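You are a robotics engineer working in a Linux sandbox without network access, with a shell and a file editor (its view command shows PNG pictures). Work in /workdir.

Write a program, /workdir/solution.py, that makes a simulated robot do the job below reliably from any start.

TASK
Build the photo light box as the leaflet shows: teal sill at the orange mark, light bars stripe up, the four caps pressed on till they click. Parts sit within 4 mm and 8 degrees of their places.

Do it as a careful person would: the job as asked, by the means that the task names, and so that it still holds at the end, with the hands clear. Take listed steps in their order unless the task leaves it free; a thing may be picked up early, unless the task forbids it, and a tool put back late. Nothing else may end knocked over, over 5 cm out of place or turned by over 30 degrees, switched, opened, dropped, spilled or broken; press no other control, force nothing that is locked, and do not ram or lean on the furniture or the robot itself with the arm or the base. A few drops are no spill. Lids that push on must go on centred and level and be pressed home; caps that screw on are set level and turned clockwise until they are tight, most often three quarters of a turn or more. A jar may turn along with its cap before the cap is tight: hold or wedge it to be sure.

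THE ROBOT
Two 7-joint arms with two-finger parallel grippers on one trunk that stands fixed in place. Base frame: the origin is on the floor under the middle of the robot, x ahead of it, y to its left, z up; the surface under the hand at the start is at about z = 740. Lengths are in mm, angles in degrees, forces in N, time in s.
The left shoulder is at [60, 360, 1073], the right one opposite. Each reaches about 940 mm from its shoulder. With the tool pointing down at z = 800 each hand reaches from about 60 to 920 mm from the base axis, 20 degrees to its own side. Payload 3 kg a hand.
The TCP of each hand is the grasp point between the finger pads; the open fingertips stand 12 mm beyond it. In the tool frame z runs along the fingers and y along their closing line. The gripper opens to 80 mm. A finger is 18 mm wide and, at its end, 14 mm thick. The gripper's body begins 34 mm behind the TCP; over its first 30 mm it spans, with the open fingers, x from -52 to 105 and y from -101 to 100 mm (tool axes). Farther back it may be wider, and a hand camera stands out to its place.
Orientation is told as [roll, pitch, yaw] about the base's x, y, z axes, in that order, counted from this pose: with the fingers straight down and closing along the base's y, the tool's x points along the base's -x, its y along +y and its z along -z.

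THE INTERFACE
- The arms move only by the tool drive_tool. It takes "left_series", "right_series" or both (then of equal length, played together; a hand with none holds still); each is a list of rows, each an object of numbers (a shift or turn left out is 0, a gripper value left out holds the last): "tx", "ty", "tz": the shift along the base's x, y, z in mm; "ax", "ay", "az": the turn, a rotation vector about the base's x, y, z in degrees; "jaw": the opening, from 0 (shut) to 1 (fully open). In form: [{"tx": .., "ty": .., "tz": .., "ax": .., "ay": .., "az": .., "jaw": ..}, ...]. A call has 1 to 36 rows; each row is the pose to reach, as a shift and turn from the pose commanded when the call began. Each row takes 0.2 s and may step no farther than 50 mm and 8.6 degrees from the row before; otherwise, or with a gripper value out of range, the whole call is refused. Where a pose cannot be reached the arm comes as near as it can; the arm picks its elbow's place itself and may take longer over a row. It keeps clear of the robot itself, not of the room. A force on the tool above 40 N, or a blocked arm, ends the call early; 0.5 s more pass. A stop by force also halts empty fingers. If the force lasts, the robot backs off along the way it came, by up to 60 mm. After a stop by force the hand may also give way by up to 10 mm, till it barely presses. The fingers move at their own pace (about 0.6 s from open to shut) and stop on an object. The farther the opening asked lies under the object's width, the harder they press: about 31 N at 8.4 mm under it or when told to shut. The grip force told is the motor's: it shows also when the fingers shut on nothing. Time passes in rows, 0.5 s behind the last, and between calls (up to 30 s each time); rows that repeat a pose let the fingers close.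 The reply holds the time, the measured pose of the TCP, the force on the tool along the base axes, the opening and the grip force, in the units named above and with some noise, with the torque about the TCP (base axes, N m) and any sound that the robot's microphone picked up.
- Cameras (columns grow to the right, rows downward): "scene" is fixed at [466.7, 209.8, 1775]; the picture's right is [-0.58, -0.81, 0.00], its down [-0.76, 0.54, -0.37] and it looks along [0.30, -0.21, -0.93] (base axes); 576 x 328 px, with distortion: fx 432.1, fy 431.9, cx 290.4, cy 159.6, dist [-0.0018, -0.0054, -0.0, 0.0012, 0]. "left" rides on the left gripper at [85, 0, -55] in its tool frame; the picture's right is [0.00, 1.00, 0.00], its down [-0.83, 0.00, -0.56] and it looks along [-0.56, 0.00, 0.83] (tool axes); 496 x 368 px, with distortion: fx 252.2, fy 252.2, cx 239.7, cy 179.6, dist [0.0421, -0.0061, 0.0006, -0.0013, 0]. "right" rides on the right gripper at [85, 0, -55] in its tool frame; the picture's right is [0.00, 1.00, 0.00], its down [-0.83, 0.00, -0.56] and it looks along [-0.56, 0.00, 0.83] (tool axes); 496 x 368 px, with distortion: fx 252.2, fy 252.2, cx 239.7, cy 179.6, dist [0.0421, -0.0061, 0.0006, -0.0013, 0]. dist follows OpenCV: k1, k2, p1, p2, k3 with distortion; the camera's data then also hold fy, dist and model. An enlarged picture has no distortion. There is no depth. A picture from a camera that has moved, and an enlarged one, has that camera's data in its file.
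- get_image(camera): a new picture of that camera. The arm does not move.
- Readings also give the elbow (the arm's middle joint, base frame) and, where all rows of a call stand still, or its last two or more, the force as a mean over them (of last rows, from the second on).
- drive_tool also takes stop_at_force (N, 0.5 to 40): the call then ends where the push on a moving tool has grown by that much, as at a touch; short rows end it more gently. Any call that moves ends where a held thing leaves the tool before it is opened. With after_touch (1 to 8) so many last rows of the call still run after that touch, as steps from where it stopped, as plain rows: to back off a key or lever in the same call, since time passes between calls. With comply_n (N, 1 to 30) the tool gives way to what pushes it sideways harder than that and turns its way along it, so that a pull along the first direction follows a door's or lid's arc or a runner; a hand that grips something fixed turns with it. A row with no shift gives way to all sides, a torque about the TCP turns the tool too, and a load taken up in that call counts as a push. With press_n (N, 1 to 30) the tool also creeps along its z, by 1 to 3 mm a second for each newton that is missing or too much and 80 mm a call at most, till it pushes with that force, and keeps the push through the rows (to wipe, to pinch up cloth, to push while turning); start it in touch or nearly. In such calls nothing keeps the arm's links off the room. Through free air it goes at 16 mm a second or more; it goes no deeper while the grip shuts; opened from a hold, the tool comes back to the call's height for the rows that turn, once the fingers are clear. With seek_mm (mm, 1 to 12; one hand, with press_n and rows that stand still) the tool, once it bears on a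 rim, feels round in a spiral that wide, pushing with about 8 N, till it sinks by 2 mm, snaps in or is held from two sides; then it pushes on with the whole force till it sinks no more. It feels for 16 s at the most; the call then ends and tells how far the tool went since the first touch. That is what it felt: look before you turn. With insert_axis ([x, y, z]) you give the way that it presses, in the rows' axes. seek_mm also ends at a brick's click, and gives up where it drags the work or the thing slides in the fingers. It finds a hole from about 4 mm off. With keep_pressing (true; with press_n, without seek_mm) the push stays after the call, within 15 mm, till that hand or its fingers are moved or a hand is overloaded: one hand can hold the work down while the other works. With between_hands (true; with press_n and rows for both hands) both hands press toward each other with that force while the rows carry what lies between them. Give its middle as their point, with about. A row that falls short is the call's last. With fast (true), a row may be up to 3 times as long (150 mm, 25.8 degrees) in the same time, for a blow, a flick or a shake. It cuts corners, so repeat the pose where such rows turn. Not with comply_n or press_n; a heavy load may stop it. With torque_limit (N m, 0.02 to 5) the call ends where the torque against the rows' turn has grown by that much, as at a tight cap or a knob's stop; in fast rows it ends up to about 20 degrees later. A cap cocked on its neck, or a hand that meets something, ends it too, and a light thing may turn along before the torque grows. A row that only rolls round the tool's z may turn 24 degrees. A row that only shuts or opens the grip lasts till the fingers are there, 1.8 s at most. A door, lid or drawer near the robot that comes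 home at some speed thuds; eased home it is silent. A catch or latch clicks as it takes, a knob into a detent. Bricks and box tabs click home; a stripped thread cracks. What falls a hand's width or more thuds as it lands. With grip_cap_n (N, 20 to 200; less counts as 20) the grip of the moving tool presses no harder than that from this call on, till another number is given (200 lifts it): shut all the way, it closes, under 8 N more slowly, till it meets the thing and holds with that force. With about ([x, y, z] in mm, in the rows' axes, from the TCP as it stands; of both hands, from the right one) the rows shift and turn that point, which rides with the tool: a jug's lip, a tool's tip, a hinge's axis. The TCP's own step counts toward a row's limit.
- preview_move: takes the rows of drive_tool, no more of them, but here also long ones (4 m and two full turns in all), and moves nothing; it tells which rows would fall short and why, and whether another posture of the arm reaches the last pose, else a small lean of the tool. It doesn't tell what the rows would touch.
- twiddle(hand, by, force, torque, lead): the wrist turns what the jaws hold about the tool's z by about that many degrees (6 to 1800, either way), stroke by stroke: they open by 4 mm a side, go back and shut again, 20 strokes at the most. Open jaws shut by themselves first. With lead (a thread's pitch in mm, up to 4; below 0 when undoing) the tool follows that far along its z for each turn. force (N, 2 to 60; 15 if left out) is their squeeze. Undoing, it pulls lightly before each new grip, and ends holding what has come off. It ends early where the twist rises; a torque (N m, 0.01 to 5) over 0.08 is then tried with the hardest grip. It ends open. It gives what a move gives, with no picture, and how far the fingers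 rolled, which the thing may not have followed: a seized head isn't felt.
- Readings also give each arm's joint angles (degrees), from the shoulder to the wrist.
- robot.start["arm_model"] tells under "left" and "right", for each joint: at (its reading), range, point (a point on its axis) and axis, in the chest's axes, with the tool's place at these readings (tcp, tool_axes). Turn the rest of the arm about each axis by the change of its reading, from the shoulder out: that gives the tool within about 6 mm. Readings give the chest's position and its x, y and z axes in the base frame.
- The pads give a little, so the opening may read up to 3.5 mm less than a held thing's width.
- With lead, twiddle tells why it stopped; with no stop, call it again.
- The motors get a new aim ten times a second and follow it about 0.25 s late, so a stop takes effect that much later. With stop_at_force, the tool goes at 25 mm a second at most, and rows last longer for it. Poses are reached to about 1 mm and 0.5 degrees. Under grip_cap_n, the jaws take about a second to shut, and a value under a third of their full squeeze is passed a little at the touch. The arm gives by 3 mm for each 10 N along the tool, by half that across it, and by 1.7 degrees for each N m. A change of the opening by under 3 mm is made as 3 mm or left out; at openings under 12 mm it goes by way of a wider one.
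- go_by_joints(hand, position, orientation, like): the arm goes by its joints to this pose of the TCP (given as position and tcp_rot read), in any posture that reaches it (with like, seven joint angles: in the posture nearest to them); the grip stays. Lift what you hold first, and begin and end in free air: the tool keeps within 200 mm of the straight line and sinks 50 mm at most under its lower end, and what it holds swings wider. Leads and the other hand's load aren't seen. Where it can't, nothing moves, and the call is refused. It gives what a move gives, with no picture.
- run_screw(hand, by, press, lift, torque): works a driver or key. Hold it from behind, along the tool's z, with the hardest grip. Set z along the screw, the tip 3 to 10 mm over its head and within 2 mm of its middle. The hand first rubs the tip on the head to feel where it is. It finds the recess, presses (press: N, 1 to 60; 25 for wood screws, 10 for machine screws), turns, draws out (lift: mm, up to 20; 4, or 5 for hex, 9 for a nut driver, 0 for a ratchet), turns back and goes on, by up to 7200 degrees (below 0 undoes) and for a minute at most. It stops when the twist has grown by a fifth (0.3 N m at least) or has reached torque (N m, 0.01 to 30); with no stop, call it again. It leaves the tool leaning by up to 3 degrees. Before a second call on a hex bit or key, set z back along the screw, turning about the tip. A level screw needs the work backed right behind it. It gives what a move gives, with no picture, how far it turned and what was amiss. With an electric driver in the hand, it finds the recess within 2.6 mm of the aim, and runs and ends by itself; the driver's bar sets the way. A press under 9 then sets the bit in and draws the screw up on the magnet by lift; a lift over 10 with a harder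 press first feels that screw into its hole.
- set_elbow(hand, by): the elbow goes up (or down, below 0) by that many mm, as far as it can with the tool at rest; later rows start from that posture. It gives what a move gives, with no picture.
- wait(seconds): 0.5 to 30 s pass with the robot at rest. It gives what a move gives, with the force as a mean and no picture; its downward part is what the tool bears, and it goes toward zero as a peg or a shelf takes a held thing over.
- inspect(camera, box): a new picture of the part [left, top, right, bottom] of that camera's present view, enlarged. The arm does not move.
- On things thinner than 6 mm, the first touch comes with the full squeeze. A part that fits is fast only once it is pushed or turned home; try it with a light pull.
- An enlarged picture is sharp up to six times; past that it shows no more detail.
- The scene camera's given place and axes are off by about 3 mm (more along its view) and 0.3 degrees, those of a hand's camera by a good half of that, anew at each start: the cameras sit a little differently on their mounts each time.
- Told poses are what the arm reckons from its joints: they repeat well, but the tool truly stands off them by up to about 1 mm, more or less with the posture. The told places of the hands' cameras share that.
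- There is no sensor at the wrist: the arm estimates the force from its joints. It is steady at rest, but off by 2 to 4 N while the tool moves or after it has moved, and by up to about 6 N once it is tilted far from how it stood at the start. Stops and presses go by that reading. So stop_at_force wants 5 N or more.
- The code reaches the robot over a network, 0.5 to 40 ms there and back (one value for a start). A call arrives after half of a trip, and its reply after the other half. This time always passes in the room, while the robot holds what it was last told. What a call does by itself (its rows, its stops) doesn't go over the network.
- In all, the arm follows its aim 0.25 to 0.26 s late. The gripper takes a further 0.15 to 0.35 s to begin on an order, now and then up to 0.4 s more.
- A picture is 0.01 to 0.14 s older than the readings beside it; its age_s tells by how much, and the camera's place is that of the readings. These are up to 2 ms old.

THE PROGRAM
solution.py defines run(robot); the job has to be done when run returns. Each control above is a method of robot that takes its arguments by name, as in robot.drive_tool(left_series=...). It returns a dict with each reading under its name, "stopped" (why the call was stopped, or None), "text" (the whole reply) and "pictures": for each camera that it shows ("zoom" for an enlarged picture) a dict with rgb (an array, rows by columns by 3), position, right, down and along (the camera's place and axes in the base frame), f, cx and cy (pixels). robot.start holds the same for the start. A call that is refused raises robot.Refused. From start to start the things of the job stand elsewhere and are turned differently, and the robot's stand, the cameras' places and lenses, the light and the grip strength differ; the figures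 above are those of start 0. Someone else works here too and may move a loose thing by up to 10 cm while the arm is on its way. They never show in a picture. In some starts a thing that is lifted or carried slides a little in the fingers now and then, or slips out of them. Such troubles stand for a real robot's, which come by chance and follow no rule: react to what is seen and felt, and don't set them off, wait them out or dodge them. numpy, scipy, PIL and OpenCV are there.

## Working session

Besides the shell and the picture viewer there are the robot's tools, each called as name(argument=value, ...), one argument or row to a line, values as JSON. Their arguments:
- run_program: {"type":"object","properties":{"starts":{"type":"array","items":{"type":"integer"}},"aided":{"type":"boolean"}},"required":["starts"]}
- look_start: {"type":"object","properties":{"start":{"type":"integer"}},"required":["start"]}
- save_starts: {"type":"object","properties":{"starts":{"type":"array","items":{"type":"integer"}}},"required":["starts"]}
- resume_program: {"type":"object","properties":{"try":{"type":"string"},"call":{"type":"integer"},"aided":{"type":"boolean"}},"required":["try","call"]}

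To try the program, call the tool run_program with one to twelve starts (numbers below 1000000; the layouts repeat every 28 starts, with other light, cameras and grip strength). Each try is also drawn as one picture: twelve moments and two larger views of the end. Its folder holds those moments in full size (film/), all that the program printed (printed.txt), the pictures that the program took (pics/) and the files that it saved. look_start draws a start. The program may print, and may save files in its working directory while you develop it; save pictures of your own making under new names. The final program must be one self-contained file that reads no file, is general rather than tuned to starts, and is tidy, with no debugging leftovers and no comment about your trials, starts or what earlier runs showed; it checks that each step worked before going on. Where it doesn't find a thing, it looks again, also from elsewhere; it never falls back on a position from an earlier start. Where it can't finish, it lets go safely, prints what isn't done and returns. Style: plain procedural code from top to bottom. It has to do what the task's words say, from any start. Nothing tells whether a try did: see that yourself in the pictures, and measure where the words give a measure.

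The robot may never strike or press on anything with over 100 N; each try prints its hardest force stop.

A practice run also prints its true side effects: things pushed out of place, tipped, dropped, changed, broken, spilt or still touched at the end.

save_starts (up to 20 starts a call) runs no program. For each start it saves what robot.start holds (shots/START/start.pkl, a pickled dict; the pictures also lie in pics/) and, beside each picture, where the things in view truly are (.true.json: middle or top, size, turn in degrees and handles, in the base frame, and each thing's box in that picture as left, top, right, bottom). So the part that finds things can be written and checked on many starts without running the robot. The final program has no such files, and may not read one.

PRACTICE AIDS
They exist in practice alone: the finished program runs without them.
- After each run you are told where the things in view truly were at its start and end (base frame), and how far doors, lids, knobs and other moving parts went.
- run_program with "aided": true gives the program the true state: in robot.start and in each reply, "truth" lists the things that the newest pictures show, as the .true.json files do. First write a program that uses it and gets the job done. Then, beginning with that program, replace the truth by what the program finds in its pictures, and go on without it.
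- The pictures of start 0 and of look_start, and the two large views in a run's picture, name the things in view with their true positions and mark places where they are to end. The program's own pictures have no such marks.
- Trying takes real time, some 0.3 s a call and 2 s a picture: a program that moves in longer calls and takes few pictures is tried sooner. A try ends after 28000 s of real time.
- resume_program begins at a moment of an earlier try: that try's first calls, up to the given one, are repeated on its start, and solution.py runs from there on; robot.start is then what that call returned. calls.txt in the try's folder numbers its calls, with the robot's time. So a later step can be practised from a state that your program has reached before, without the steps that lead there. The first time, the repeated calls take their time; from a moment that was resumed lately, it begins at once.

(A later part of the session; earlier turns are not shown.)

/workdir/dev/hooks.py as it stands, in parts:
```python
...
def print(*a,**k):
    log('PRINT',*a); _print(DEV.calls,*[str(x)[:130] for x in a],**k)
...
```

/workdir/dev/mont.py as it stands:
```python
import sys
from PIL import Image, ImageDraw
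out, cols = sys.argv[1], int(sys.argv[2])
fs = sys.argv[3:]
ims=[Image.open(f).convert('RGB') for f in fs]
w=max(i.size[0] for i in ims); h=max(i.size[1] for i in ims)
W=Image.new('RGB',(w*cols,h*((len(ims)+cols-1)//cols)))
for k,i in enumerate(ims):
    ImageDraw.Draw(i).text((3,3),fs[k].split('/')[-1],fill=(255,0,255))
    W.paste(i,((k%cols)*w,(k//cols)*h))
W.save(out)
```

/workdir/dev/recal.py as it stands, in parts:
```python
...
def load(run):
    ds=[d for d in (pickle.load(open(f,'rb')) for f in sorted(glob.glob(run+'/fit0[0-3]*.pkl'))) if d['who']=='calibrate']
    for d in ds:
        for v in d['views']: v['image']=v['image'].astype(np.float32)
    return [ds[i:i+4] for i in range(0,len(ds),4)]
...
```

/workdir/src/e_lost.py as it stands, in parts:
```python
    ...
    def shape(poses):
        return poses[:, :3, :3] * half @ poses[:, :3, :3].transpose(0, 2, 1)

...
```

run_program(
  starts=[5,6,16,4,7,9,17,18],
  aided=true,
)

```text
start 5: the program ran to its end; ended at 591 s after 422 calls; force stops 1, the hardest at 40 N; side effects: none; picture: runs/017_start5/film.png
truly, at the start (base frame, mm): light box base middle [649.0, 391.0, 762.0], turned -40.0 degrees; show plinth middle [500.0, 494.0, 759.0], turned -51.0 degrees; grooved post middle [623.0, 580.0, 827.0], turned -51.0 degrees; grooved post middle [863.0, 352.0, 827.0], turned -50.0 degrees; grooved post middle [569.0, 535.0, 827.0], turned -51.0 degrees; grooved post middle [810.0, 307.0, 827.0], turned -50.0 degrees; backdrop panel middle [518.0, 710.0, 800.0], turned -51.0 degrees; diffuser panel middle [476.0, 675.0, 800.0], turned -51.0 degrees; diffuser panel middle [434.0, 640.0, 800.0], turned -51.0 degrees; front sill middle [393.0, 607.0, 762.0], turned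 -51.0 degrees; side rail middle [370.0, 560.0, 760.0], turned -51.0 degrees; light bar middle [777.0, 132.0, 761.0], turned -50.0 degrees; side rail middle [330.0, 527.0, 760.0], turned -51.0 degrees; light bar middle [737.0, 99.0, 761.0], turned -50.0 degrees; diffuser roof middle [932.0, 205.0, 761.0], turned -50.0 degrees; corner cap middle [798.0, 246.0, 755.0], turned -46.0 degrees
truly, at the end (base frame, mm): light box base middle [650.0, 392.0, 762.0], turned -40.0 degrees; show plinth middle [650.0, 391.0, 783.0], turned -90.0 degrees; grooved post middle [756.0, 400.0, 825.0], turned -130.0 degrees; grooved post middle [545.0, 383.0, 826.0], turned -130.0 degrees; grooved post middle [642.0, 497.0, 826.0], turned -40.0 degrees; grooved post middle [659.0, 286.0, 825.0], turned -130.0 degrees; backdrop panel middle [699.0, 449.0, 824.0], turned -40.0 degrees; diffuser panel middle [594.0, 440.0, 824.0], turned 50.0 degrees; diffuser panel middle [708.0, 344.0, 824.0], turned 50.0 degrees; front sill middle [602.0, 335.0, 786.0], turned -41.0 degrees; side rail middle [594.0, 440.0, 882.0], turned 50.0 degrees; light bar middle [777.0, 132.0, 761.0], turned -50.0 degrees; side rail middle [708.0, 343.0, 882.0], turned 50.0 degrees; light bar middle [757.0, 116.0, 753.0], turned -50.0 degrees; diffuser roof middle [932.0, 205.0, 761.0], turned -50.0 degrees; corner cap middle [798.0, 246.0, 755.0], turned -46.0 degrees
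387 Trying again: the bar slipped out of the fingers.
415 Trying again: no hand can bring the bar to its place.
416 Trying again: no hand can bring the bar to its place.
417 Trying again: no hand can bring the bar to its place.
418 Trying again: no hand can bring the bar to its place.
419 Trying again: no hand can bring the bar to its place.
420 Trying again: no hand can bring the bar to its place.
421 Trying again: no hand can bring the bar to its place.
421 Stopped, as no hand can bring the bar to its place. Not yet in place: bar, cap, roof.

start 6: the program ran to its end; ended at 912 s after 658 calls; force stops 0; side effects: none; picture: runs/017_start6/film.png
truly, at the start (base frame, mm): light box base middle [745.0, -36.0, 762.0], turned 82.0 degrees; show plinth middle [746.0, 156.0, 759.0], turned -93.0 degrees; grooved post middle [895.0, 136.0, 827.0], turned -93.0 degrees; grooved post middle [905.0, -198.0, 827.0], turned -90.0 degrees; grooved post middle [825.0, 140.0, 827.0], turned -93.0 degrees; grooved post middle [835.0, -198.0, 827.0], turned -90.0 degrees; backdrop panel middle [906.0, 303.0, 800.0], turned -93.0 degrees; diffuser panel middle [852.0, 306.0, 800.0], turned -93.0 degrees; diffuser panel middle [797.0, 309.0, 800.0], turned -93.0 degrees; front sill middle [745.0, 312.0, 762.0], turned -93.0 degrees; side rail middle [695.0, 294.0, 760.0], turned -93.0 degrees; light bar middle [697.0, -310.0, 761.0], turned -90.0 degrees; side rail middle [643.0, 296.0, 760.0], turned -93.0 degrees; light bar middle [645.0, -310.0, 761.0], turned -90.0 degrees; diffuser roof middle [862.0, -355.0, 761.0], turned -90.0 degrees; corner cap middle [792.0, -197.0, 755.0], turned 179.0 degrees
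truly, at the end (base frame, mm): light box base middle [701.0, 4.0, 762.0], turned 80.0 degrees; show plinth middle [702.0, 4.0, 783.0], turned -127.0 degrees; grooved post middle [641.0, 91.0, 825.0], turned -100.0 degrees; grooved post middle [615.0, -57.0, 826.0], turned -100.0 degrees; grooved post middle [789.0, 64.0, 825.0], turned -101.0 degrees; grooved post middle [762.0, -84.0, 825.0], turned -100.0 degrees; backdrop panel middle [628.0, 17.0, 824.0], turned -100.0 degrees; diffuser panel middle [689.0, -70.0, 824.0], turned -10.0 degrees; diffuser panel middle [715.0, 77.0, 824.0], turned -11.0 degrees; front sill middle [775.0, -9.0, 786.0], turned 80.0 degrees; side rail middle [688.0, -70.0, 882.0], turned -10.0 degrees; light bar middle [628.0, 17.0, 891.0], turned -100.0 degrees; side rail middle [715.0, 77.0, 882.0], turned -10.0 degrees; light bar middle [775.0, -10.0, 891.0], turned -100.0 degrees; diffuser roof middle [702.0, 4.0, 894.0], turned -100.0 degrees; corner cap middle [615.0, -57.0, 903.0], turned -117.0 degrees
74 Trying again: the base is not where it was.
216 Trying again: the post did not go in.
373 Trying again: the sill did not go in.
574 Trying again: the cap did not go in.
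657 The light box is built.

start 16: the program ran to its end; ended at 952 s after 778 calls; force stops 0; side effects: none; picture: runs/017_start16/film.png
truly, at the start (base frame, mm): light box base middle [744.0, -142.0, 762.0], turned -100.0 degrees; show plinth middle [703.0, 56.0, 759.0], turned -97.0 degrees; grooved post middle [850.0, 27.0, 827.0], turned -97.0 degrees; grooved post middle [855.0, -298.0, 827.0], turned -90.0 degrees; grooved post middle [781.0, 35.0, 827.0], turned -97.0 degrees; grooved post middle [785.0, -298.0, 827.0], turned -90.0 degrees; backdrop panel middle [872.0, 192.0, 800.0], turned -97.0 degrees; diffuser panel middle [817.0, 199.0, 800.0], turned -97.0 degrees; diffuser panel middle [763.0, 205.0, 800.0], turned -97.0 degrees; front sill middle [711.0, 211.0, 762.0], turned -97.0 degrees; side rail middle [661.0, 196.0, 760.0], turned -97.0 degrees; light bar middle [647.0, -410.0, 761.0], turned -90.0 degrees; side rail middle [609.0, 202.0, 760.0], turned -97.0 degrees; light bar middle [595.0, -410.0, 761.0], turned -90.0 degrees; diffuser roof middle [812.0, -455.0, 761.0], turned -90.0 degrees; corner cap middle [746.0, -321.0, 755.0], turned -61.0 degrees
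truly, at the end (base frame, mm): light box base middle [712.0, -137.0, 762.0], turned -112.0 degrees; show plinth middle [682.0, 20.0, 759.0], turned -85.0 degrees; grooved post middle [850.0, 27.0, 827.0], turned -97.0 degrees; grooved post middle [855.0, -298.0, 827.0], turned -90.0 degrees; grooved post middle [781.0, 35.0, 827.0], turned -97.0 degrees; grooved post middle [785.0, -298.0, 827.0], turned -90.0 degrees; backdrop panel middle [872.0, 192.0, 800.0], turned -97.0 degrees; diffuser panel middle [817.0, 199.0, 800.0], turned -97.0 degrees; diffuser panel middle [763.0, 205.0, 800.0], turned -97.0 degrees; front sill middle [711.0, 211.0, 762.0], turned -97.0 degrees; side rail middle [661.0, 196.0, 760.0], turned -97.0 degrees; light bar middle [647.0, -410.0, 761.0], turned -90.0 degrees; side rail middle [609.0, 202.0, 760.0], turned -97.0 degrees; light bar middle [595.0, -410.0, 761.0], turned -90.0 degrees; diffuser roof middle [812.0, -455.0, 761.0], turned -90.0 degrees; corner cap middle [746.0, -321.0, 755.0], turned -61.0 degrees
81 Trying again: the plinth slipped out of the fingers.
183 Trying again: the plinth was not found.
282 Trying again: the plinth was not found.
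381 Trying again: the plinth was not found.
480 Trying again: the plinth was not found.
579 Trying again: the plinth was not found.
678 Trying again: the plinth was not found.
777 Trying again: the plinth was not found.
777 Stopped, as the plinth was not found. Not yet in place: plinth, post, backdrop, diffuser, sill, rail, bar, cap, roof.

start 4: the program ran to its end; ended at 857 s after 619 calls; force stops 0; side effects: none; picture: runs/017_start4/film.png
truly, at the start (base frame, mm): light box base middle [709.0, -96.0, 762.0], turned -89.0 degrees; show plinth middle [569.0, 108.0, 757.0], turned -92.0 degrees; grooved post middle [856.0, 73.0, 827.0], turned -94.0 degrees; grooved post middle [855.0, -248.0, 827.0], turned -90.0 degrees; grooved post middle [786.0, 77.0, 827.0], turned -94.0 degrees; grooved post middle [785.0, -248.0, 827.0], turned -90.0 degrees; backdrop panel middle [869.0, 239.0, 800.0], turned -94.0 degrees; diffuser panel middle [815.0, 243.0, 800.0], turned -94.0 degrees; diffuser panel middle [760.0, 247.0, 800.0], turned -94.0 degrees; front sill middle [708.0, 250.0, 762.0], turned -94.0 degrees; side rail middle [658.0, 232.0, 760.0], turned -94.0 degrees; light bar middle [647.0, -360.0, 761.0], turned -90.0 degrees; side rail middle [606.0, 236.0, 760.0], turned -94.0 degrees; light bar middle [595.0, -360.0, 761.0], turned -90.0 degrees; diffuser roof middle [812.0, -405.0, 761.0], turned -90.0 degrees; corner cap middle [753.0, -284.0, 755.0], turned -142.0 degrees
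truly, at the end (base frame, mm): light box base middle [653.0, -61.0, 762.0], turned -91.0 degrees; show plinth middle [653.0, -61.0, 783.0], turned -80.0 degrees; grooved post middle [580.0, 16.0, 826.0], turned -91.0 degrees; grooved post middle [576.0, -134.0, 825.0], turned -91.0 degrees; grooved post middle [726.0, -138.0, 825.0], turned -92.0 degrees; backdrop panel middle [728.0, -63.0, 824.0], turned -91.0 degrees; diffuser panel middle [651.0, -136.0, 824.0], turned -1.0 degrees; diffuser panel middle [655.0, 14.0, 824.0], turned -1.0 degrees; front sill middle [578.0, -59.0, 786.0], turned -92.0 degrees; side rail middle [654.0, 14.0, 882.0], turned -2.0 degrees; light bar middle [577.0, -59.0, 891.0], turned -91.0 degrees; side rail middle [651.0, -136.0, 882.0], turned -1.0 degrees; light bar middle [728.0, -63.0, 891.0], turned 88.0 degrees; diffuser roof middle [653.0, -61.0, 894.0], turned -91.0 degrees; corner cap middle [726.0, -138.0, 903.0], turned -134.0 degrees; corner cap middle [580.0, 16.0, 903.0], turned -94.0 degrees
279 Trying again: the diffuser did not go in.
618 The light box is built.

start 7: the program ran to its end; ended at 880 s after 615 calls; force stops 0; side effects: none; picture: runs/017_start7/film.png
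truly, at the start (base frame, mm): light box base middle [764.0, -91.0, 762.0], turned -92.0 degrees; show plinth middle [578.0, 97.0, 759.0], turned 112.0 degrees; grooved post middle [829.0, 71.0, 827.0], turned -96.0 degrees; grooved post middle [856.0, -262.0, 827.0], turned -91.0 degrees; grooved post middle [759.0, 78.0, 827.0], turned -96.0 degrees; grooved post middle [786.0, -261.0, 827.0], turned -91.0 degrees; backdrop panel middle [848.0, 237.0, 800.0], turned -96.0 degrees; diffuser panel middle [793.0, 242.0, 800.0], turned -96.0 degrees; diffuser panel middle [739.0, 248.0, 800.0], turned -96.0 degrees; front sill middle [687.0, 253.0, 762.0], turned -96.0 degrees; side rail middle [637.0, 237.0, 760.0], turned -96.0 degrees; light bar middle [646.0, -370.0, 761.0], turned -91.0 degrees; side rail middle [585.0, 242.0, 760.0], turned -96.0 degrees; light bar middle [594.0, -369.0, 761.0], turned -91.0 degrees; diffuser roof middle [810.0, -418.0, 761.0], turned -91.0 degrees; corner cap middle [725.0, -279.0, 755.0], turned 95.0 degrees
truly, at the end (base frame, mm): light box base middle [632.0, -53.0, 762.0], turned -97.0 degrees; show plinth middle [632.0, -53.0, 783.0], turned 74.0 degrees; grooved post middle [549.0, -119.0, 826.0], turned -97.0 degrees; grooved post middle [566.0, 30.0, 825.0], turned -97.0 degrees; grooved post middle [715.0, 12.0, 825.0], turned -97.0 degrees; backdrop panel middle [707.0, -62.0, 824.0], turned -97.0 degrees; diffuser panel middle [624.0, -127.0, 824.0], turned -7.0 degrees; diffuser panel middle [641.0, 22.0, 824.0], turned -7.0 degrees; front sill middle [558.0, -44.0, 786.0], turned -97.0 degrees; side rail middle [623.0, -128.0, 882.0], turned -7.0 degrees; light bar middle [558.0, -44.0, 891.0], turned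 83.0 degrees; side rail middle [641.0, 21.0, 882.0], turned -7.0 degrees; light bar middle [706.0, -62.0, 891.0], turned 83.0 degrees; diffuser roof middle [632.0, -53.0, 894.0], turned -96.0 degrees; corner cap middle [550.0, -119.0, 903.0], turned 136.0 degrees; corner cap middle [566.0, 30.0, 903.0], turned -58.0 degrees
546 Trying again: the cap did not go in.
557 Trying again: the cap did not go in.
569 Trying again: the cap did not go in.
614 The light box is built.

start 9: the program ran to its end; ended at 910 s after 641 calls; force stops 0; side effects: none; picture: runs/017_start9/film.png
truly, at the start (base frame, mm): light box base middle [758.0, -90.0, 762.0], turned 88.0 degrees; show plinth middle [591.0, 69.0, 757.0], turned 59.0 degrees; grooved post middle [879.0, 72.0, 827.0], turned -88.0 degrees; grooved post middle [846.0, -251.0, 827.0], turned -91.0 degrees; grooved post middle [809.0, 70.0, 827.0], turned -88.0 degrees; grooved post middle [776.0, -249.0, 827.0], turned -91.0 degrees; backdrop panel middle [875.0, 239.0, 800.0], turned -88.0 degrees; diffuser panel middle [820.0, 237.0, 800.0], turned -88.0 degrees; diffuser panel middle [765.0, 235.0, 800.0], turned -88.0 degrees; front sill middle [713.0, 233.0, 762.0], turned -88.0 degrees; side rail middle [666.0, 210.0, 760.0], turned -88.0 degrees; light bar middle [635.0, -358.0, 761.0], turned -91.0 degrees; side rail middle [614.0, 208.0, 760.0], turned -88.0 degrees; light bar middle [583.0, -356.0, 761.0], turned -91.0 degrees; diffuser roof middle [794.0, -486.0, 757.0], turned -85.0 degrees; corner cap middle [708.0, -292.0, 755.0], turned -91.0 degrees
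truly, at the end (base frame, mm): light box base middle [644.0, -81.0, 762.0], turned 81.0 degrees; show plinth middle [644.0, -81.0, 783.0], turned 36.0 degrees; grooved post middle [559.0, -144.0, 825.0], turned -99.0 degrees; grooved post middle [707.0, -166.0, 825.0], turned -99.0 degrees; grooved post middle [581.0, 4.0, 826.0], turned -99.0 degrees; grooved post middle [729.0, -18.0, 826.0], turned -99.0 degrees; backdrop panel middle [570.0, -70.0, 824.0], turned -99.0 degrees; diffuser panel middle [633.0, -156.0, 824.0], turned -9.0 degrees; diffuser panel middle [655.0, -6.0, 824.0], turned -9.0 degrees; front sill middle [718.0, -92.0, 786.0], turned 81.0 degrees; side rail middle [633.0, -155.0, 882.0], turned -8.0 degrees; light bar middle [570.0, -70.0, 891.0], turned -98.0 degrees; side rail middle [656.0, -6.0, 882.0], turned -9.0 degrees; light bar middle [718.0, -92.0, 891.0], turned -98.0 degrees; diffuser roof middle [794.0, -486.0, 757.0], turned -85.0 degrees; corner cap middle [581.0, 4.0, 903.0], turned -60.0 degrees
505 Trying again: the cap is not where it was.
632 Trying again: no hand can bring the cap to its place.
634 Trying again: no hand can bring the cap to its place.
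635 Trying again: no hand can bring the cap to its place.
636 Trying again: no hand can bring the cap to its place.
637 Trying again: no hand can bring the cap to its place.
638 Trying again: no hand can bring the cap to its place.
639 Trying again: no hand can bring the cap to its place.
640 Trying again: no hand can bring the cap to its place.
640 Stopped, as no hand can bring the cap to its place. Not yet in place: cap, roof.

start 17: the program ran to its end; ended at 834 s after 576 calls; force stops 0; side effects: none; picture: runs/017_start17/film.png
truly, at the start (base frame, mm): light box base middle [672.0, -95.0, 762.0], turned 99.0 degrees; show plinth middle [568.0, 94.0, 758.0], turned 155.0 degrees; grooved post middle [852.0, 74.0, 827.0], turned -92.0 degrees; grooved post middle [848.0, -265.0, 827.0], turned -87.0 degrees; grooved post middle [782.0, 76.0, 827.0], turned -92.0 degrees; grooved post middle [778.0, -269.0, 827.0], turned -87.0 degrees; backdrop panel middle [860.0, 241.0, 800.0], turned -92.0 degrees; diffuser panel middle [805.0, 242.0, 800.0], turned -92.0 degrees; diffuser panel middle [750.0, 244.0, 800.0], turned -92.0 degrees; front sill middle [698.0, 246.0, 762.0], turned -92.0 degrees; side rail middle [649.0, 226.0, 760.0], turned -92.0 degrees; light bar middle [647.0, -388.0, 761.0], turned -87.0 degrees; side rail middle [597.0, 228.0, 760.0], turned -92.0 degrees; light bar middle [595.0, -391.0, 761.0], turned -87.0 degrees; diffuser roof middle [804.0, -469.0, 758.0], turned -85.0 degrees; corner cap middle [696.0, -285.0, 755.0], turned -87.0 degrees
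truly, at the end (base frame, mm): light box base middle [660.0, -80.0, 762.0], turned 99.0 degrees; show plinth middle [660.0, -80.0, 783.0], turned 169.0 degrees; grooved post middle [574.0, -18.0, 826.0], turned -170.0 degrees; grooved post middle [598.0, -166.0, 825.0], turned -171.0 degrees; grooved post middle [746.0, -141.0, 825.0], turned -81.0 degrees; backdrop panel middle [586.0, -92.0, 824.0], turned -81.0 degrees; diffuser panel middle [673.0, -153.0, 824.0], turned 10.0 degrees; diffuser panel middle [648.0, -5.0, 824.0], turned 10.0 degrees; front sill middle [734.0, -67.0, 786.0], turned -80.0 degrees; side rail middle [648.0, -6.0, 882.0], turned 10.0 degrees; light bar middle [586.0, -91.0, 891.0], turned 99.0 degrees; side rail middle [671.0, -153.0, 882.0], turned -171.0 degrees; light bar middle [733.0, -67.0, 891.0], turned 99.0 degrees; diffuser roof middle [659.0, -80.0, 894.0], turned -81.0 degrees; corner cap middle [598.0, -166.0, 903.0], turned -75.0 degrees; corner cap middle [721.0, 7.0, 903.0], turned -57.0 degrees
574 The light box is built.

start 18: the program ran to its end; ended at 872 s after 629 calls; force stops 0; side effects: none; picture: runs/017_start18/film.png
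truly, at the start (base frame, mm): light box base middle [740.0, 8.0, 762.0], turned -87.0 degrees; show plinth middle [748.0, 177.0, 759.0], turned -90.0 degrees; grooved post middle [898.0, 165.0, 827.0], turned -90.0 degrees; grooved post middle [886.0, -158.0, 827.0], turned -85.0 degrees; grooved post middle [828.0, 165.0, 827.0], turned -90.0 degrees; grooved post middle [816.0, -164.0, 827.0], turned -85.0 degrees; backdrop panel middle [899.0, 332.0, 800.0], turned -90.0 degrees; diffuser panel middle [844.0, 332.0, 800.0], turned -90.0 degrees; diffuser panel middle [789.0, 332.0, 800.0], turned -90.0 degrees; front sill middle [737.0, 332.0, 762.0], turned -90.0 degrees; side rail middle [689.0, 310.0, 760.0], turned -90.0 degrees; light bar middle [688.0, -286.0, 761.0], turned -85.0 degrees; side rail middle [637.0, 310.0, 760.0], turned -90.0 degrees; light bar middle [636.0, -291.0, 761.0], turned -85.0 degrees; diffuser roof middle [858.0, -384.0, 758.0], turned 102.0 degrees; corner cap middle [775.0, -177.0, 755.0], turned -101.0 degrees
truly, at the end (base frame, mm): light box base middle [683.0, 20.0, 762.0], turned -83.0 degrees; show plinth middle [683.0, 20.0, 783.0], turned -47.0 degrees; grooved post middle [601.0, 86.0, 826.0], turned -83.0 degrees; grooved post middle [618.0, -63.0, 826.0], turned -83.0 degrees; grooved post middle [749.0, 103.0, 826.0], turned -83.0 degrees; backdrop panel middle [758.0, 29.0, 824.0], turned -84.0 degrees; diffuser panel middle [676.0, 95.0, 824.0], turned 7.0 degrees; diffuser panel middle [693.0, -54.0, 824.0], turned 7.0 degrees; front sill middle [609.0, 12.0, 786.0], turned -83.0 degrees; side rail middle [675.0, 95.0, 882.0], turned 7.0 degrees; light bar middle [609.0, 11.0, 891.0], turned -84.0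 degrees; side rail middle [692.0, -55.0, 882.0], turned 7.0 degrees; light bar middle [758.0, 29.0, 891.0], turned -83.0 degrees; diffuser roof middle [684.0, 21.0, 894.0], turned 96.0 degrees; corner cap middle [601.0, 86.0, 903.0], turned -85.0 degrees; corner cap middle [766.0, -46.0, 903.0], turned 7.0 degrees
347 Trying again: the sill did not go in.
628 The light box is built.
```

```bash
cd /workdir/runs && show(){ echo "--- $1"; grep -B$3 -A$4 -m$5 "$2" 017_start$1/log.txt | cut -c1-170; }; show 5 "PLAN plinth" 8 0 1; show 5 "STOP.*40\|STOP.*limit\|STOP.*above" 4 3 2;  show 6 "MISS" 10 0 3; show 4 MISS 12 0 1; show 18 MISS 12 0 1
```

```text
--- 5
  fit28 sightings sup 0.83 at [880.44 108.99 747.87] d [-2.67 -0.25 -0.13] [-0.  0.  0.]
  fit29 sightings sup 0.89 at [838.39 144.63 748.33] d [-2.03 -1.02  0.33] [-0.  0. -0.]
  fit30 sightings sup 0.90 at [811.94 169.48 748.52] d [-0.48 -0.9   0.52] [ 0.  0. -0.]
  fit31 sightings sup 0.91 at [798.34 245.84 748.52] d [-0.93  0.11  0.52] [-0.  0. -0.]
  fit32 sightings sup 0.93 at [932.84 204.13 747.34] d [-0.88 -1.9  -0.66] [0.   0.   0.17]
  fit33 measure sup 0.95 at [649.15 390.42 739.85] d [ 0.04  0.12 -0.05] [0.01 0.02 0.06]
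  STOP 55 stopped in row 3 (left hand): the force on the tool passed its limit at 40 N (the readings are from after the stop)
  fit34 measure sup 0.96 at [650.03 390.91 739.88] d [-0.01  0.01 -0.02] [-0.01  0.   -0.02]
PLAN plinth left 0.5 0 [ 0.  0. 15.] 0 0
--- 5
  fit30 sightings sup 0.90 at [811.94 169.48 748.52] d [-0.48 -0.9   0.52] [ 0.  0. -0.]
  fit31 sightings sup 0.91 at [798.34 245.84 748.52] d [-0.93  0.11  0.52] [-0.  0. -0.]
  fit32 sightings sup 0.93 at [932.84 204.13 747.34] d [-0.88 -1.9  -0.66] [0.   0.   0.17]
  fit33 measure sup 0.95 at [649.15 390.42 739.85] d [ 0.04  0.12 -0.05] [0.01 0.02 0.06]
  STOP 55 stopped in row 3 (left hand): the force on the tool passed its limit at 40 N (the readings are from after the stop)
  fit34 measure sup 0.96 at [650.03 390.91 739.88] d [-0.01  0.01 -0.02] [-0.01  0.   -0.02]
PLAN plinth left 0.5 0 [ 0.  0. 15.] 0 0
  fit35 measure sup 0.86 at [499.68 493.45 748.22] d [-0.23  0.26 -0.06] [-0.06  0.07 -0.  ]
--- 6
  fit85 measure_in_hand sup 0.81 at [ 904.62 -198.76  778.31] d [0.09 0.25 0.24] [-0.32 -0.49  0.05]
  fit86 measure_in_hand sup 0.84 at [ 904.28 -198.76  778.7 ] d [-0.63  0.24  0.64] [-0.3  -0.55  0.03]
  fit87 measure sup 0.93 at [701.48   3.72 740.07] d [-2.68 -0.82  0.01] [-0.01  0.07  0.54]
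  fit88 find_place sup 0.77 at [701.43   3.76 740.06] d [ 0.06 -0.03 -0.  ] [-0.  0.  0.]
  fit89 measure_in_hand sup 0.79 at [614.17 -55.99 797.49] d [-0.01 -0.06  0.26] [ 0.09 -0.35 -0.01]
  fit90 measure_in_hand sup 0.82 at [614.75 -56.15 797.59] d [-0.8  -0.05  0.37] [ 0.11 -0.08  0.03]
  fit91 measure_in_hand sup 0.71 at [617.16 -56.64 793.35] d [-0.25 -0.09  5.08] [ 0.15  1.31 -0.02]
  fit92 measure_in_hand sup 0.59 at [622.19 -57.33 786.61] d [-0.18 -0.1   7.09] [0.06 3.67 0.03]
  STOP 214 stopped in row 9 (right hand): the force on the tool changed by as much as was asked
   lowered [ 0.4   0.08 26.52] [1.0, 0.5, -0.5]
   MISS 215
--
  fit151 measure_in_hand sup 0.85 at [774.15  -9.04 923.76] d [ 0.03  0.   -0.08] [0.04 0.14 0.09]
  fit152 measure_in_hand sup 0.94 at [774.66  -6.35 925.18] d [-0.79  0.02 -0.19] [-0.03  5.7  -0.01]
  fit153 measure_in_hand sup 0.94 at [774.33  -8.47 914.79] d [-0.76  0.06  0.06] [-0.05  0.13 -0.04]
  fit154 measure_in_hand sup 0.93 at [774.28  -8.35 913.15] d [-0.88  0.01  7.45] [-0.06  0.04  0.02]
   lowered [-69.75   0.27 109.83  69.25   0.13 109.75] [2.7, -1.0, -0.4]
   lowered [-69.62  -0.42  95.43  69.38  -0.56  95.35] [2.3, 0.3, -0.1]
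  fit155 measure_in_hand sup 0.81 at [774.91  -9.15 867.55] d [ 0.03 -0.02 -0.04] [-0.    0.15 -0.05]
  fit156 measure_in_hand sup 0.93 at [775.35  -6.72 869.99] d [-0.91 -0.03  1.2 ] [0.03 4.6  0.05]
  fit157 measure_in_hand sup 0.80 at [775.89  -4.31 875.24] d [-1.53 -0.    4.02] [0.2  3.48 0.1 ]
  fit158 measure_in_hand sup 0.84 at [774.96  -8.93 864.03] d [-0.78 -0.01 -3.45] [ 0.01  8.37 -0.03]
   MISS 372
--
PLAN cap right 6.2 0 [ 0.  0. 10.] 0 0
  fit222 measure sup 0.89 at [ 747.04 -250.4   748.32] d [ 0.26 -0.23  0.26] [ 0. -0. -0.]
  fit223 measure sup 0.86 at [ 746.82 -250.82  748.33] d [-0.25 -0.41  0.01] [ 0.  0. -0.]
  fit224 measure_in_hand sup 0.22 at [ 748.06 -250.71  778.57] d [-0.33 -0.1   0.44] [ 0.03 -0.07  0.  ]
  fit225 measure_in_hand sup 0.85 at [ 747.35 -250.93  775.46] d [ 0.3   0.1  -2.66] [-0.02 -0.05 -0.  ]
  fit226 measure sup 0.90 at [642.51  91.74 745.5 ] d [-0.41 -0.83  0.07] [-0.23 -0.16  1.02]
  fit227 measure_in_hand sup 0.75 at [641.42  92.05 930.68] d [0.   0.01 0.02] [-0.01 -0.   -0.  ]
  fit228 measure_in_hand sup 0.75 at [641.39  92.03 930.71] d [0.02 0.01 2.05] [-0.01  0.33 -0.  ]
  STOP 572 stopped in row 11 (right hand): the force on the tool changed by as much as was asked
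   lowered [ 0.52 -0.25  6.81] [0.1, -0.5, 1.3]
   MISS 573
--- 4
  fit110 measure sup 0.81 at [ 575.6  -134.33  745.31] d [ 0.85 -0.64 -0.38] [-0.13  0.07 -0.21]
  fit111 measure sup 0.86 at [ 724.14 -136.46  745.17] d [-1.29  1.07 -0.25] [ 0.04 -0.13 -0.19]
  fit112 measure_in_hand sup 0.71 at [ 651.49 -136.68  924.36] d [-0.18  0.1   0.27] [ 0.33  0.4  -0.17]
  fit113 measure_in_hand sup 0.72 at [ 651.59 -136.84  923.4 ] d [-0.67  0.15 -0.68] [ 0.37  0.53 -0.26]
  fit114 measure_in_hand sup 0.66 at [ 652.59 -136.73  924.08] d [-0.74  0.02  8.99] [ 0.38  1.07 -0.14]
  fit115 measure_in_hand sup 0.73 at [ 642.39 -136.2   916.06] d [-0.41 -0.26  9.61] [ 0.32 -4.84  0.08]
   lowered [-69.8    0.05 109.98  69.2   -0.18 109.55] [1.0, 0.1, 0.6]
   lowered [-68.65   0.1   93.78  70.35  -0.17  94.56] [1.8, -0.1, 1.1]
  fit116 measure_in_hand sup 0.61 at [ 651.67 -135.55  865.83] d [-0.04 -0.04 -0.03] [ 0.09 -0.01  0.02]
  fit117 measure_in_hand sup 0.68 at [ 651.01 -135.77  863.91] d [-0.67 -0.01 -1.95] [ 0.26 -0.45 -0.05]
  fit118 measure_in_hand sup 0.84 at [ 656.65 -135.57  869.7 ] d [-0.78  0.    3.6 ] [ 0.09 -4.82  0.07]
  fit119 measure_in_hand sup 0.54 at [ 647.63 -135.62  864.25] d [-0.69  0.07 -1.58] [ 0.15  5.64 -0.09]
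   MISS 278
--- 18
  fit149 measure sup 0.83 at [601.03  86.62 745.33] d [ 0.54  0.25 -0.24] [-0.17  0.14  0.1 ]
  fit150 measure sup 0.84 at [617.41 -62.44 745.62] d [ 0.5  -0.45  0.08] [0.1  0.38 0.13]
  fit151 measure_in_hand sup 0.96 at [609.63  12.15 923.75] d [-0.24 -0.04  0.08] [-0.15 -0.58  0.04]
  fit152 measure_in_hand sup 0.96 at [609.63  12.13 923.14] d [-0.36 -0.05 -0.42] [-0.18 -0.41  0.11]
  fit153 measure_in_hand sup 0.96 at [609.67  11.97 922.08] d [-0.55 -0.06  7.59] [-0.2  -0.56  0.12]
  fit154 measure_in_hand sup 0.95 at [609.73  11.54 920.58] d [-0.71 -0.05 14.77] [-0.22  0.06  0.11]
   lowered [-68.92  -0.68 109.54  70.08  -0.08 109.79] [2.8, -0.8, -2.1]
   lowered [-69.47  -0.22  94.94  69.52   0.39  95.19] [1.6, 0.9, -0.7]
  fit155 measure_in_hand sup 0.59 at [609.37   9.95 867.5 ] d [-1.2  -0.01  0.26] [ 0.06  0.3  -0.  ]
  fit156 measure_in_hand sup 0.61 at [608.77  15.04 860.15] d [ 0.47 -0.01 -3.02] [-0.08 -7.49  0.02]
  fit157 measure_in_hand sup 0.73 at [609.41   8.42 868.72] d [ 1.83  0.14 -4.89] [0.26 4.19 0.26]
  fit158 measure_in_hand sup 0.62 at [608.77  15.11 860.62] d [ 0.22 -0.02 -2.66] [-0.09  0.6   0.01]
   MISS 346
```

```bash
cd /workdir/runs && show(){ echo "--- $1"; grep -B$3 -A$4 -m$5 "$2" 017_start$1/log.txt | cut -c1-170; }; show 7 MISS 9 0 3; show 9 "cap is not where" 12 22 1; grep STOP 017_start5/log.txt | cut -c1-200
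```

```text
--- 7
  fit203 measure sup 0.93 at [ 725.22 -278.49  748.23] d [-0.52 -1.    0.2 ] [ 0.02  0.01 -0.  ]
  fit204 measure sup 0.77 at [ 725.42 -278.56  748.24] d [ 0.21 -0.07  0.02] [ 0.  0. -0.]
  fit205 measure_in_hand sup 0.63 at [ 725.73 -277.83  779.39] d [-0.24  0.04  0.66] [-0.03 -0.11  0.  ]
  fit206 measure_in_hand sup 0.64 at [ 725.36 -277.85  779.56] d [0.07 0.04 0.83] [-0.06  0.02  0.  ]
  fit207 measure sup 0.86 at [ 551.09 -116.49  745.55] d [ 0.2   0.65 -0.05] [ 0.37 -0.    0.34]
  fit208 measure_in_hand sup 0.71 at [ 549.92 -117.98  929.87] d [0.07 0.02 0.07] [-0.01  0.01 -0.  ]
  fit209 measure_in_hand sup 0.72 at [ 549.6  -118.26  930.04] d [0.43 0.02 2.24] [-0.02  0.3  -0.  ]
  STOP 544 stopped in row 11 (right hand): the force on the tool changed by as much as was asked
   lowered [0.84 0.24 7.63] [0.3, 2.6, -2.4]
   MISS 545
PRINT Trying again: the cap did not go in.
  fit210 measure sup 0.86 at [ 551.98 -116.12  745.53] d [ 0.26  0.64 -0.04] [-0.08 -0.27 -0.01]
  fit211 measure_in_hand sup 0.71 at [ 550.05 -117.5   930.4 ] d [ 0.07 -0.    0.04] [-0.01  0.01 -0.  ]
  fit212 measure_in_hand sup 0.73 at [ 549.77 -117.75  930.55] d [ 0.39 -0.    2.19] [-0.02  0.31 -0.  ]
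  STOP 555 stopped in row 11 (right hand): the force on the tool changed by as much as was asked
   lowered [ 0.78 -0.33  7.57] [0.4, 1.0, -3.3]
   MISS 556
PRINT Trying again: the cap did not go in.
  fit213 measure sup 0.88 at [ 552.66 -116.31  745.55] d [0.35 0.12 0.01] [-0.1  -0.16 -0.04]
  fit214 measure_in_hand sup 0.56 at [ 550.5  -115.88  930.71] d [-0.08 -0.1   0.3 ] [-0.11 -0.23 -0.  ]
  fit215 measure_in_hand sup 0.59 at [ 549.89 -116.6   931.57] d [1.18 0.03 3.17] [ 0.05  2.04 -0.  ]
  STOP 567 stopped in row 10 (right hand): the force on the tool changed by as much as was asked
   lowered [ 0.26 -0.46  8.28] [0.7, 1.0, -0.8]
   MISS 568
--- 9
  fit198 measure_in_hand sup 0.82 at [ 732.88 -359.06  779.22] d [0.22 0.09 0.99] [ 0.   -0.01  0.  ]
  fit199 measure sup 0.85 at [728.23 -16.85 745.55] d [ 0.76 -0.59  0.09] [-0.1  -0.06 -0.9 ]
  fit200 measure_in_hand sup 0.74 at [729.3  -17.14 930.14] d [0.08 0.   0.07] [ 0.01 -0.04 -0.  ]
  fit201 measure_in_hand sup 0.75 at [728.93 -17.31 930.37] d [0.43 0.01 2.3 ] [ 0.    0.07 -0.  ]
  STOP 488 stopped in row 15 (right hand): the force on the tool changed by as much as was asked
   lowered [0.28 0.5  1.93] [2.2, -0.3, 1.6]
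  TEXT 495 heard: snap
  fit202 measure sup 0.96 at [728.56 -17.62 896.47] d [-0.07 -0.2   1.16] [ 0.13  0.16 -0.  ]
== checkpoint cap call 499 t 715.6
PLAN cap right 6.6 0 [ 0.  0. 10.] 0 0
  fit203 measure sup 0.94 at [ 686.7  -453.29  747.8 ] d [ 0.03 -0.67  0.2 ] [ 0.02  0.02 -0.  ]
  fit204 measure sup 0.09 at [ 686.33 -453.13  747.8 ] d [-0.39  0.11 -0.  ] [ 0.  0. -0.]
PRINT Trying again: the cap is not where it was.
== checkpoint lost cap call 507 t 732.0
FOUND cap [ 547.13 -136.26  872.49] tilt 90 43s
== checkpoint found cap call 580 t 814.1
PLAN cap right 6.6 0 [ 0.  0. 10.] 0 0
  fit205 measure sup 0.85 at [ 689.87 -323.44  747.84] d [ 0.06 -0.54  0.23] [ 0.02 -0.01 -0.  ]
  fit206 measure sup 0.84 at [ 689.88 -323.74  747.84] d [-0.08 -0.29  0.  ] [ 0.  0. -0.]
  fit207 measure_in_hand sup 0.79 at [ 690.48 -322.94  778.2 ] d [-0.36  0.1   0.66] [-0.04 -0.12  0.  ]
  fit208 measure_in_hand sup 0.81 at [ 690.16 -323.05  778.41] d [-0.07  0.11  0.87] [-0.03  0.06  0.  ]
  fit209 measure sup 0.90 at [ 705.72 -164.75  745.49] d [0.31 0.63 0.1 ] [-0.15 -0.13 -0.72]
  fit210 measure_in_hand sup 0.78 at [ 706.81 -165.14  929.82] d [0.02 0.01 0.02] [-0.02 -0.08 -0.  ]
  fit211 measure_in_hand sup 0.79 at [ 706.68 -165.22  929.9 ] d [0.12 0.02 2.1 ] [-0.04  0.18 -0.  ]
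  STOP 596 stopped in row 15 (right hand): the force on the tool changed by as much as was asked
   lowered [ 0.88 -0.08  1.92] [0.7, 0.0, 1.0]
  TEXT 602 heard: snap
  fit212 measure sup 0.96 at [ 706.49 -165.47  896.42] d [-0.03 -0.22  1.12] [ 0.07  0.27 -0.  ]
== checkpoint cap call 606 t 851.4
PLAN cap right 6.6 10 [ 0.    0.   11.52] 0 0
  fit213 measure sup 0.89 at [ 707.9  -290.93  747.85] d [ 0.26 -0.64  0.24] [ 0.01  0.01 -0.  ]
  fit214 measure sup 0.89 at [ 708.04 -291.04  747.86] d [ 0.13 -0.12  0.01] [ 0.  0. -0.]
  fit215 measure_in_hand sup 0.91 at [ 708.14 -291.03  777.78] d [-0.28  0.09  0.43] [-0.05 -0.11 -0.  ]
  fit216 measure_in_hand sup 0.92 at [ 707.82 -291.08  778.05] d [-0.03  0.1   0.71] [-0.05 -0.04 -0.  ]
  fit217 measure sup 0.92 at [581.35   5.45 745.2 ] d [ 0.26 -0.57  0.08] [-0.18 -0.16  0.77]
  STOP 55 stopped in row 3 (left hand): the force on the tool passed its limit at 40 N (the readings are from after the stop)
  STOP 102 stopped in row 19 (left hand): the force on the tool changed by as much as was asked
  STOP 178 stopped in row 19 (left hand): the force on the tool changed by as much as was asked
  STOP 253 stopped in row 35 (left hand): the force on the tool changed by as much as was asked
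  STOP 371 stopped in row 20 (left hand): the force on the tool changed by as much as was asked
  STOP 387 stopped in row 6 (left hand): the held thing left the tool
```

```bash
cd /workdir/runs && sed -n '/^5[0-7] /p' 017_start5/joints.txt | cut -c1-200; grep -h "^20[0-9] \|^21[0-6] " 017_start6/truth.txt | sed 's/; /\n   /g' | grep -i "^2\|post" | grep "^2\|\[6[12]" | cut -c1-90 | tail -14; sed -n '/^20[5-9] \|^21[0-6] /p' 017_start6/joints.txt | cut -c1-200; echo; sed -n '/^54[0-6] /p' 017_start7/joints.txt | cut -c1-200; grep "^50[0-9] " 017_start9/truth.txt | sed 's/; /\n   /g' | grep "^5\|cap" | cut -c1-80; ls 017_start6/pics | grep -c .; ls 017_start6/pics | grep "215\|214"; cd ..; python3 dev/mont.py m.png 2 runs/017_start6/pics/215*png runs/017_start7/pics/545*png  runs/017_start9/fit203.jpg runs/017_start9/fit204.jpg
```

```text
50 drive_tool [649.9, 391.0, 805.3] [-0.1, 0.3, 3.2] [-0.6, 31.5, -2.3, 117.6, 2.5, 31.3, -1.5] [-1.8, -0.3, 0.4] 26.2
51 drive_tool [649.1, 389.5, 805.3] [-0.1, 0.3, 3.2] [-0.5, 31.4, -2.3, 117.8, 2.4, 31.2, -1.4] [-1.2, 0.4, -0.1] 26.2
52 drive_tool [648.5, 390.6, 805.3] [-0.1, 0.3, 3.2] [-0.6, 31.3, -2.3, 117.8, 2.4, 31.2, -1.5] [-1.3, 0.2, -0.2] 26.2
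53 drive_tool [649.8, 390.7, 784.5] [-0.1, 0.3, 3.2] [-0.7, 34.2, -2.1, 116.9, 2.6, 29.3, -1.6] [-1.3, 0.4, 0.9] 26.2
54 drive_tool [649.7, 390.9, 784.5] [0.0, 0.3, 3.2] [-0.7, 34.2, -2.2, 116.9, 2.6, 29.3, -1.6] [-1.7, 0.9, 1.2] 9.9
55 drive_tool [650.6, 391.4, 784.4] [0.0, 0.5, 3.0] [-0.7, 34.3, -2.2, 116.6, 2.5, 29.6, -1.7] [-1.9, 0.1, 0.8] 9.9
56 drive_tool [650.6, 391.4, 784.4] [0.0, 0.5, 3.0] [-0.8, 34.3, -2.2, 116.6, 2.5, 29.6, -1.7] [-1.6, 0.3, 0.6] 25.9
57 drive_tool [650.4, 391.6, 903.5] [0.0, 0.5, 3.0] [-0.2, 20.2, -2.9, 117.8, 1.4, 42.6, -1.0] [-0.9, 0.5, 1.0] 25.9
201 fit84 tNone held None: light box base [701.0, 4.0, 762.0] 80.0 0
204 fit85 tNone held post: light box base [701.0, 4.0, 762.0] 80.0 0
205 fit85 tNone held post: light box base [701.0, 4.0, 762.0] 80.0 0
208 fit87 tNone held post: light box base [701.0, 4.0, 762.0] 80.0 0
209 fit88 tNone held post: light box base [701.0, 4.0, 762.0] 80.0 0
211 fit89 tNone held post: light box base [701.0, 4.0, 762.0] 80.0 0
   grooved post [614.0, -56.0, 876.0] -100.0 1
212 fit89 tNone held post: light box base [701.0, 4.0, 762.0] 80.0 0
   grooved post [614.0, -56.0, 876.0] -100.0 1
215 fit93 tNone held post: light box base [701.0, 4.0, 762.0] 80.0 0
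   grooved post [615.0, -57.0, 851.0] -100.0 1
206 drive_tool [579.6, -85.9, 924.8] [-0.5, -30.7, -10.6] [72.6, 18.3, -45.0, 132.5, -34.4, 13.6, 74.4] [2.3, -0.8, -2.2] 17.8
207 wait [579.6, -85.9, 924.8] [-0.5, -30.7, -10.6] [72.6, 18.3, -45.0, 132.5, -34.4, 13.6, 74.4] [2.3, -0.8, -2.2] 17.8
210 drive_tool [611.9, -55.7, 925.2] [-0.1, -30.7, -10.3] [66.2, 23.2, -37.5, 124.5, -26.7, 15.7, 68.6] [2.0, -0.5, -3.2] 17.8
213 drive_tool [613.2, -56.4, 903.7] [-0.1, -30.6, -10.3] [65.3, 26.3, -36.8, 124.2, -26.2, 13.2, 69.2] [0.9, -0.1, -0.5] 17.8
214 drive_tool [613.2, -56.3, 900.3] [-0.2, -30.7, -10.3] [65.3, 26.7, -36.8, 124.2, -26.2, 12.8, 69.4] [1.0, 0.5, -0.5] 17.8
216 drive_tool [613.2, -56.8, 924.8] [-0.1, -30.6, -10.3] [65.9, 23.3, -37.4, 124.4, -26.6, 15.7, 68.3] [2.4, -2.0, -2.5] 17.8

541 drive_tool [549.4, -118.4, 943.6] [0.2, -10.7, 38.3] [8.9, 6.5, 17.0, 134.8, 1.2, 28.6, -13.7] [0.3, 1.5, -2.5] 17.2
543 drive_tool [549.3, -118.0, 922.9] [-0.3, -10.2, 38.1] [9.5, 9.2, 16.3, 135.0, -1.3, 26.2, -11.5] [-0.9, 2.4, -0.7] 17.2
544 drive_tool [550.0, -117.2, 917.1] [-0.3, -10.2, 38.1] [9.7, 10.1, 16.1, 134.9, -1.9, 25.4, -11.1] [0.3, 2.6, -2.4] 17.2
546 drive_tool [549.4, -117.7, 943.9] [-0.3, -10.2, 38.1] [9.3, 6.6, 16.7, 134.5, 0.0, 29.1, -12.3] [1.1, 1.7, -2.8] 17.2
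502 fit203 tNone held None: light box base [644.0, -81.0, 762.0] 81.0 0
   corner cap [708.0, -292.0, 755.0] -91.0 0
505 fit204 tNone held None: light box base [644.0, -81.0, 762.0] 81.0 0
   corner cap [708.0, -292.0, 755.0] -91.0 0
412
215_left.json
215_left.pngTraceback (most recent call last):
  File "/workdir/dev/mont.py", line 5, in <module>
    ims=[Image.open(f).convert('RGB') for f in fs]
         ~~~~~~~~~~^^^
    fp = builtins.open(filename, "rb")
FileNotFoundError: [Errno 2] No such file or directory: 'runs/017_start7/pics/545*png'
```

```bash
cd /workdir && ls runs/017_start6/pics | grep png | sed -n '1,400p' | tr '\n' ' ' | cut -c1-200; python3 - <<'E'
import cv2,numpy as np
R='runs/017_start'
a=[cv2.imread(R+f) for f in ('6/fit088.jpg','6/fit089.jpg','9/fit203.jpg','9/fit204.jpg','7/fit207.jpg')]
print([x.shape for x in a])
a=[cv2.resize(x,None,fx=330/x.shape[0],fy=330/x.shape[0]) for x in a]
r=[np.hstack(a[:2]),np.hstack(a[2:])]; w=min(x.shape[1] for x in r)
cv2.imwrite('m.png',np.vstack([x[:,:w] for x in r]))
E
```

```text
000_left.png 000_right.png 000_scene.png 006_left.png 007_zoom.png 008_zoom.png 013_right.png 014_zoom.png 015_zoom.png 020_left.png 025_right.png 030_left.png 031_zoom.png 032_zoom.png 036_zoom.png 0
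[(369, 496, 3), (368, 992, 3), (369, 496, 3), (369, 496, 3), (369, 496, 3)]
```

View /workdir/m.png

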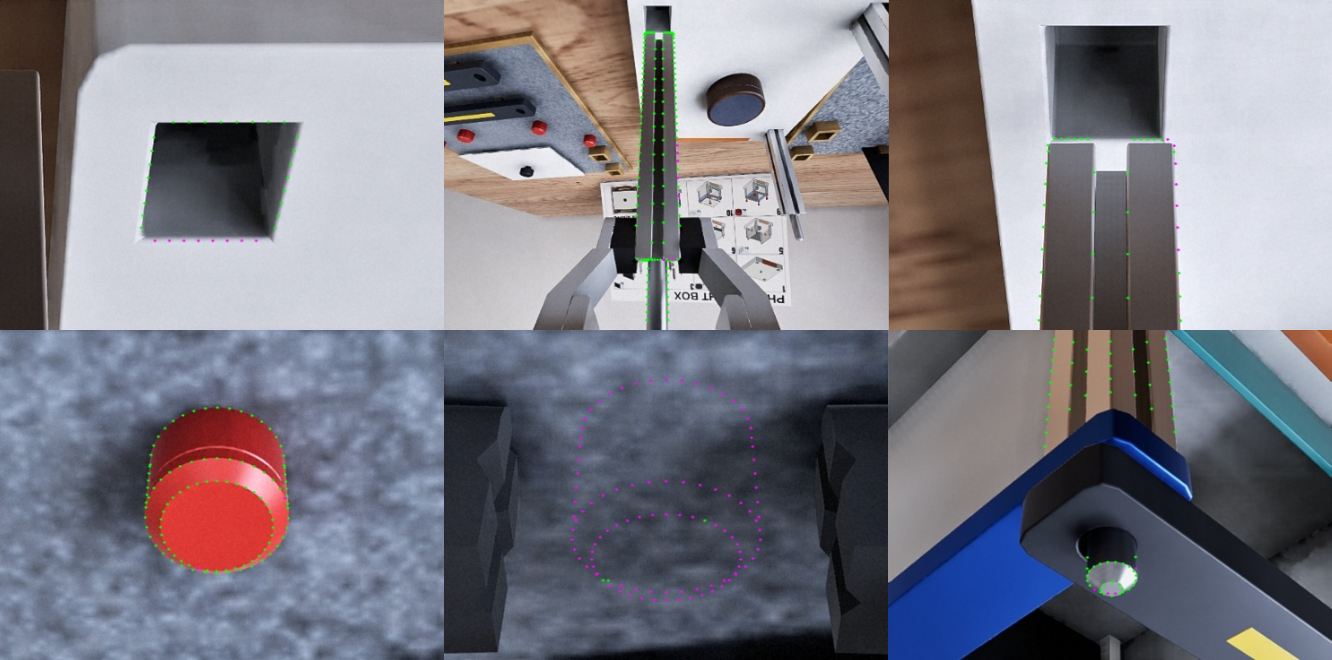

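```bash
cd /workdir/runs && for r in 017_*; do echo -n "$r: "; awk '$NF>8 && $NF<11.5' $r/joints.txt | head -2 | sed 's/\] \[[^]]*\] \[[^]]*\] \[/] F[/' | tr '\n' ' '; echo; done; python3 - <<'E'
import json
for n in (0,5,16):
    for c in ('scene',):
        for t in json.load(open(f'/workdir/shots/{n}/pics/000_{c}.true.json'))['things']:
            if 'base' in t['name']: print(n,t)
E
grep "^5[3-6] " 017_start5/calls.txt
```

```text
017_start16: 65 drive_tool [744.7, -141.4, 785.3] F[0.3, 1.5, 1.6] 9.6 66 drive_tool [654.4, -98.6, 784.8] F[5.0, -2.4, 0.6] 9.8 
017_start17: 63 drive_tool [671.4, -95.9, 785.6] F[0.2, 3.2, 0.2] 9.8 64 drive_tool [659.3, -80.1, 785.4] F[3.2, -4.3, 0.7] 9.8 
017_start18: 64 drive_tool [738.5, 7.8, 785.1] F[-1.4, -0.2, -1.8] 9.8 65 drive_tool [680.8, 20.3, 785.1] F[7.2, -0.1, -1.3] 9.8 
017_start4: 74 drive_tool [708.9, -96.3, 785.1] F[-0.6, 0.3, 0.0] 9.9 75 drive_tool [651.7, -61.8, 785.3] F[6.5, -3.3, -0.4] 9.9 
017_start5: 54 drive_tool [649.7, 390.9, 784.5] F[-1.7, 0.9, 1.2] 9.9 55 drive_tool [650.6, 391.4, 784.4] F[-1.9, 0.1, 0.8] 9.9 
017_start6: 89 drive_tool [805.5, -33.5, 786.4] F[2.9, 0.1, 0.8] 9.8 90 drive_tool [699.1, 2.5, 786.3] F[8.1, -4.0, -0.2] 9.8 
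017_start7: 64 drive_tool [763.5, -91.0, 785.6] F[0.4, -0.2, -0.9] 9.9 65 drive_tool [628.5, -54.4, 785.1] F[7.1, -0.2, -2.1] 9.9 
017_start9: 75 drive_tool [757.1, -89.7, 785.8] F[1.9, 0.3, 0.0] 9.8 76 drive_tool [638.8, -82.1, 785.6] F[6.0, -2.0, 1.3] 9.8 
0 {'name': 'light box base', 'centre': [710.0, -37.0, 762.0], 'size': [190.0, 190.0, 44.0], 'yaw': -98.0, 'tilt': 0, 'foot_top_z': [740.0, 784.0], 'box': [263, 134, 367, 234]}
5 {'name': 'light box base', 'centre': [649.0, 391.0, 762.0], 'size': [190.0, 190.0, 44.0], 'yaw': -40.0, 'tilt': 0, 'foot_top_z': [740.0, 784.0], 'box': [285, 138, 368, 208]}
16 {'name': 'light box base', 'centre': [744.0, -142.0, 762.0], 'size': [190.0, 190.0, 44.0], 'yaw': -100.0, 'tilt': 0, 'foot_top_z': [740.0, 784.0], 'box': [282, 144, 367, 199]}
53 59.1 s drive_tool
54 60.4 s drive_tool
55 61.5 s drive_tool
56 62.8 s drive_tool
```

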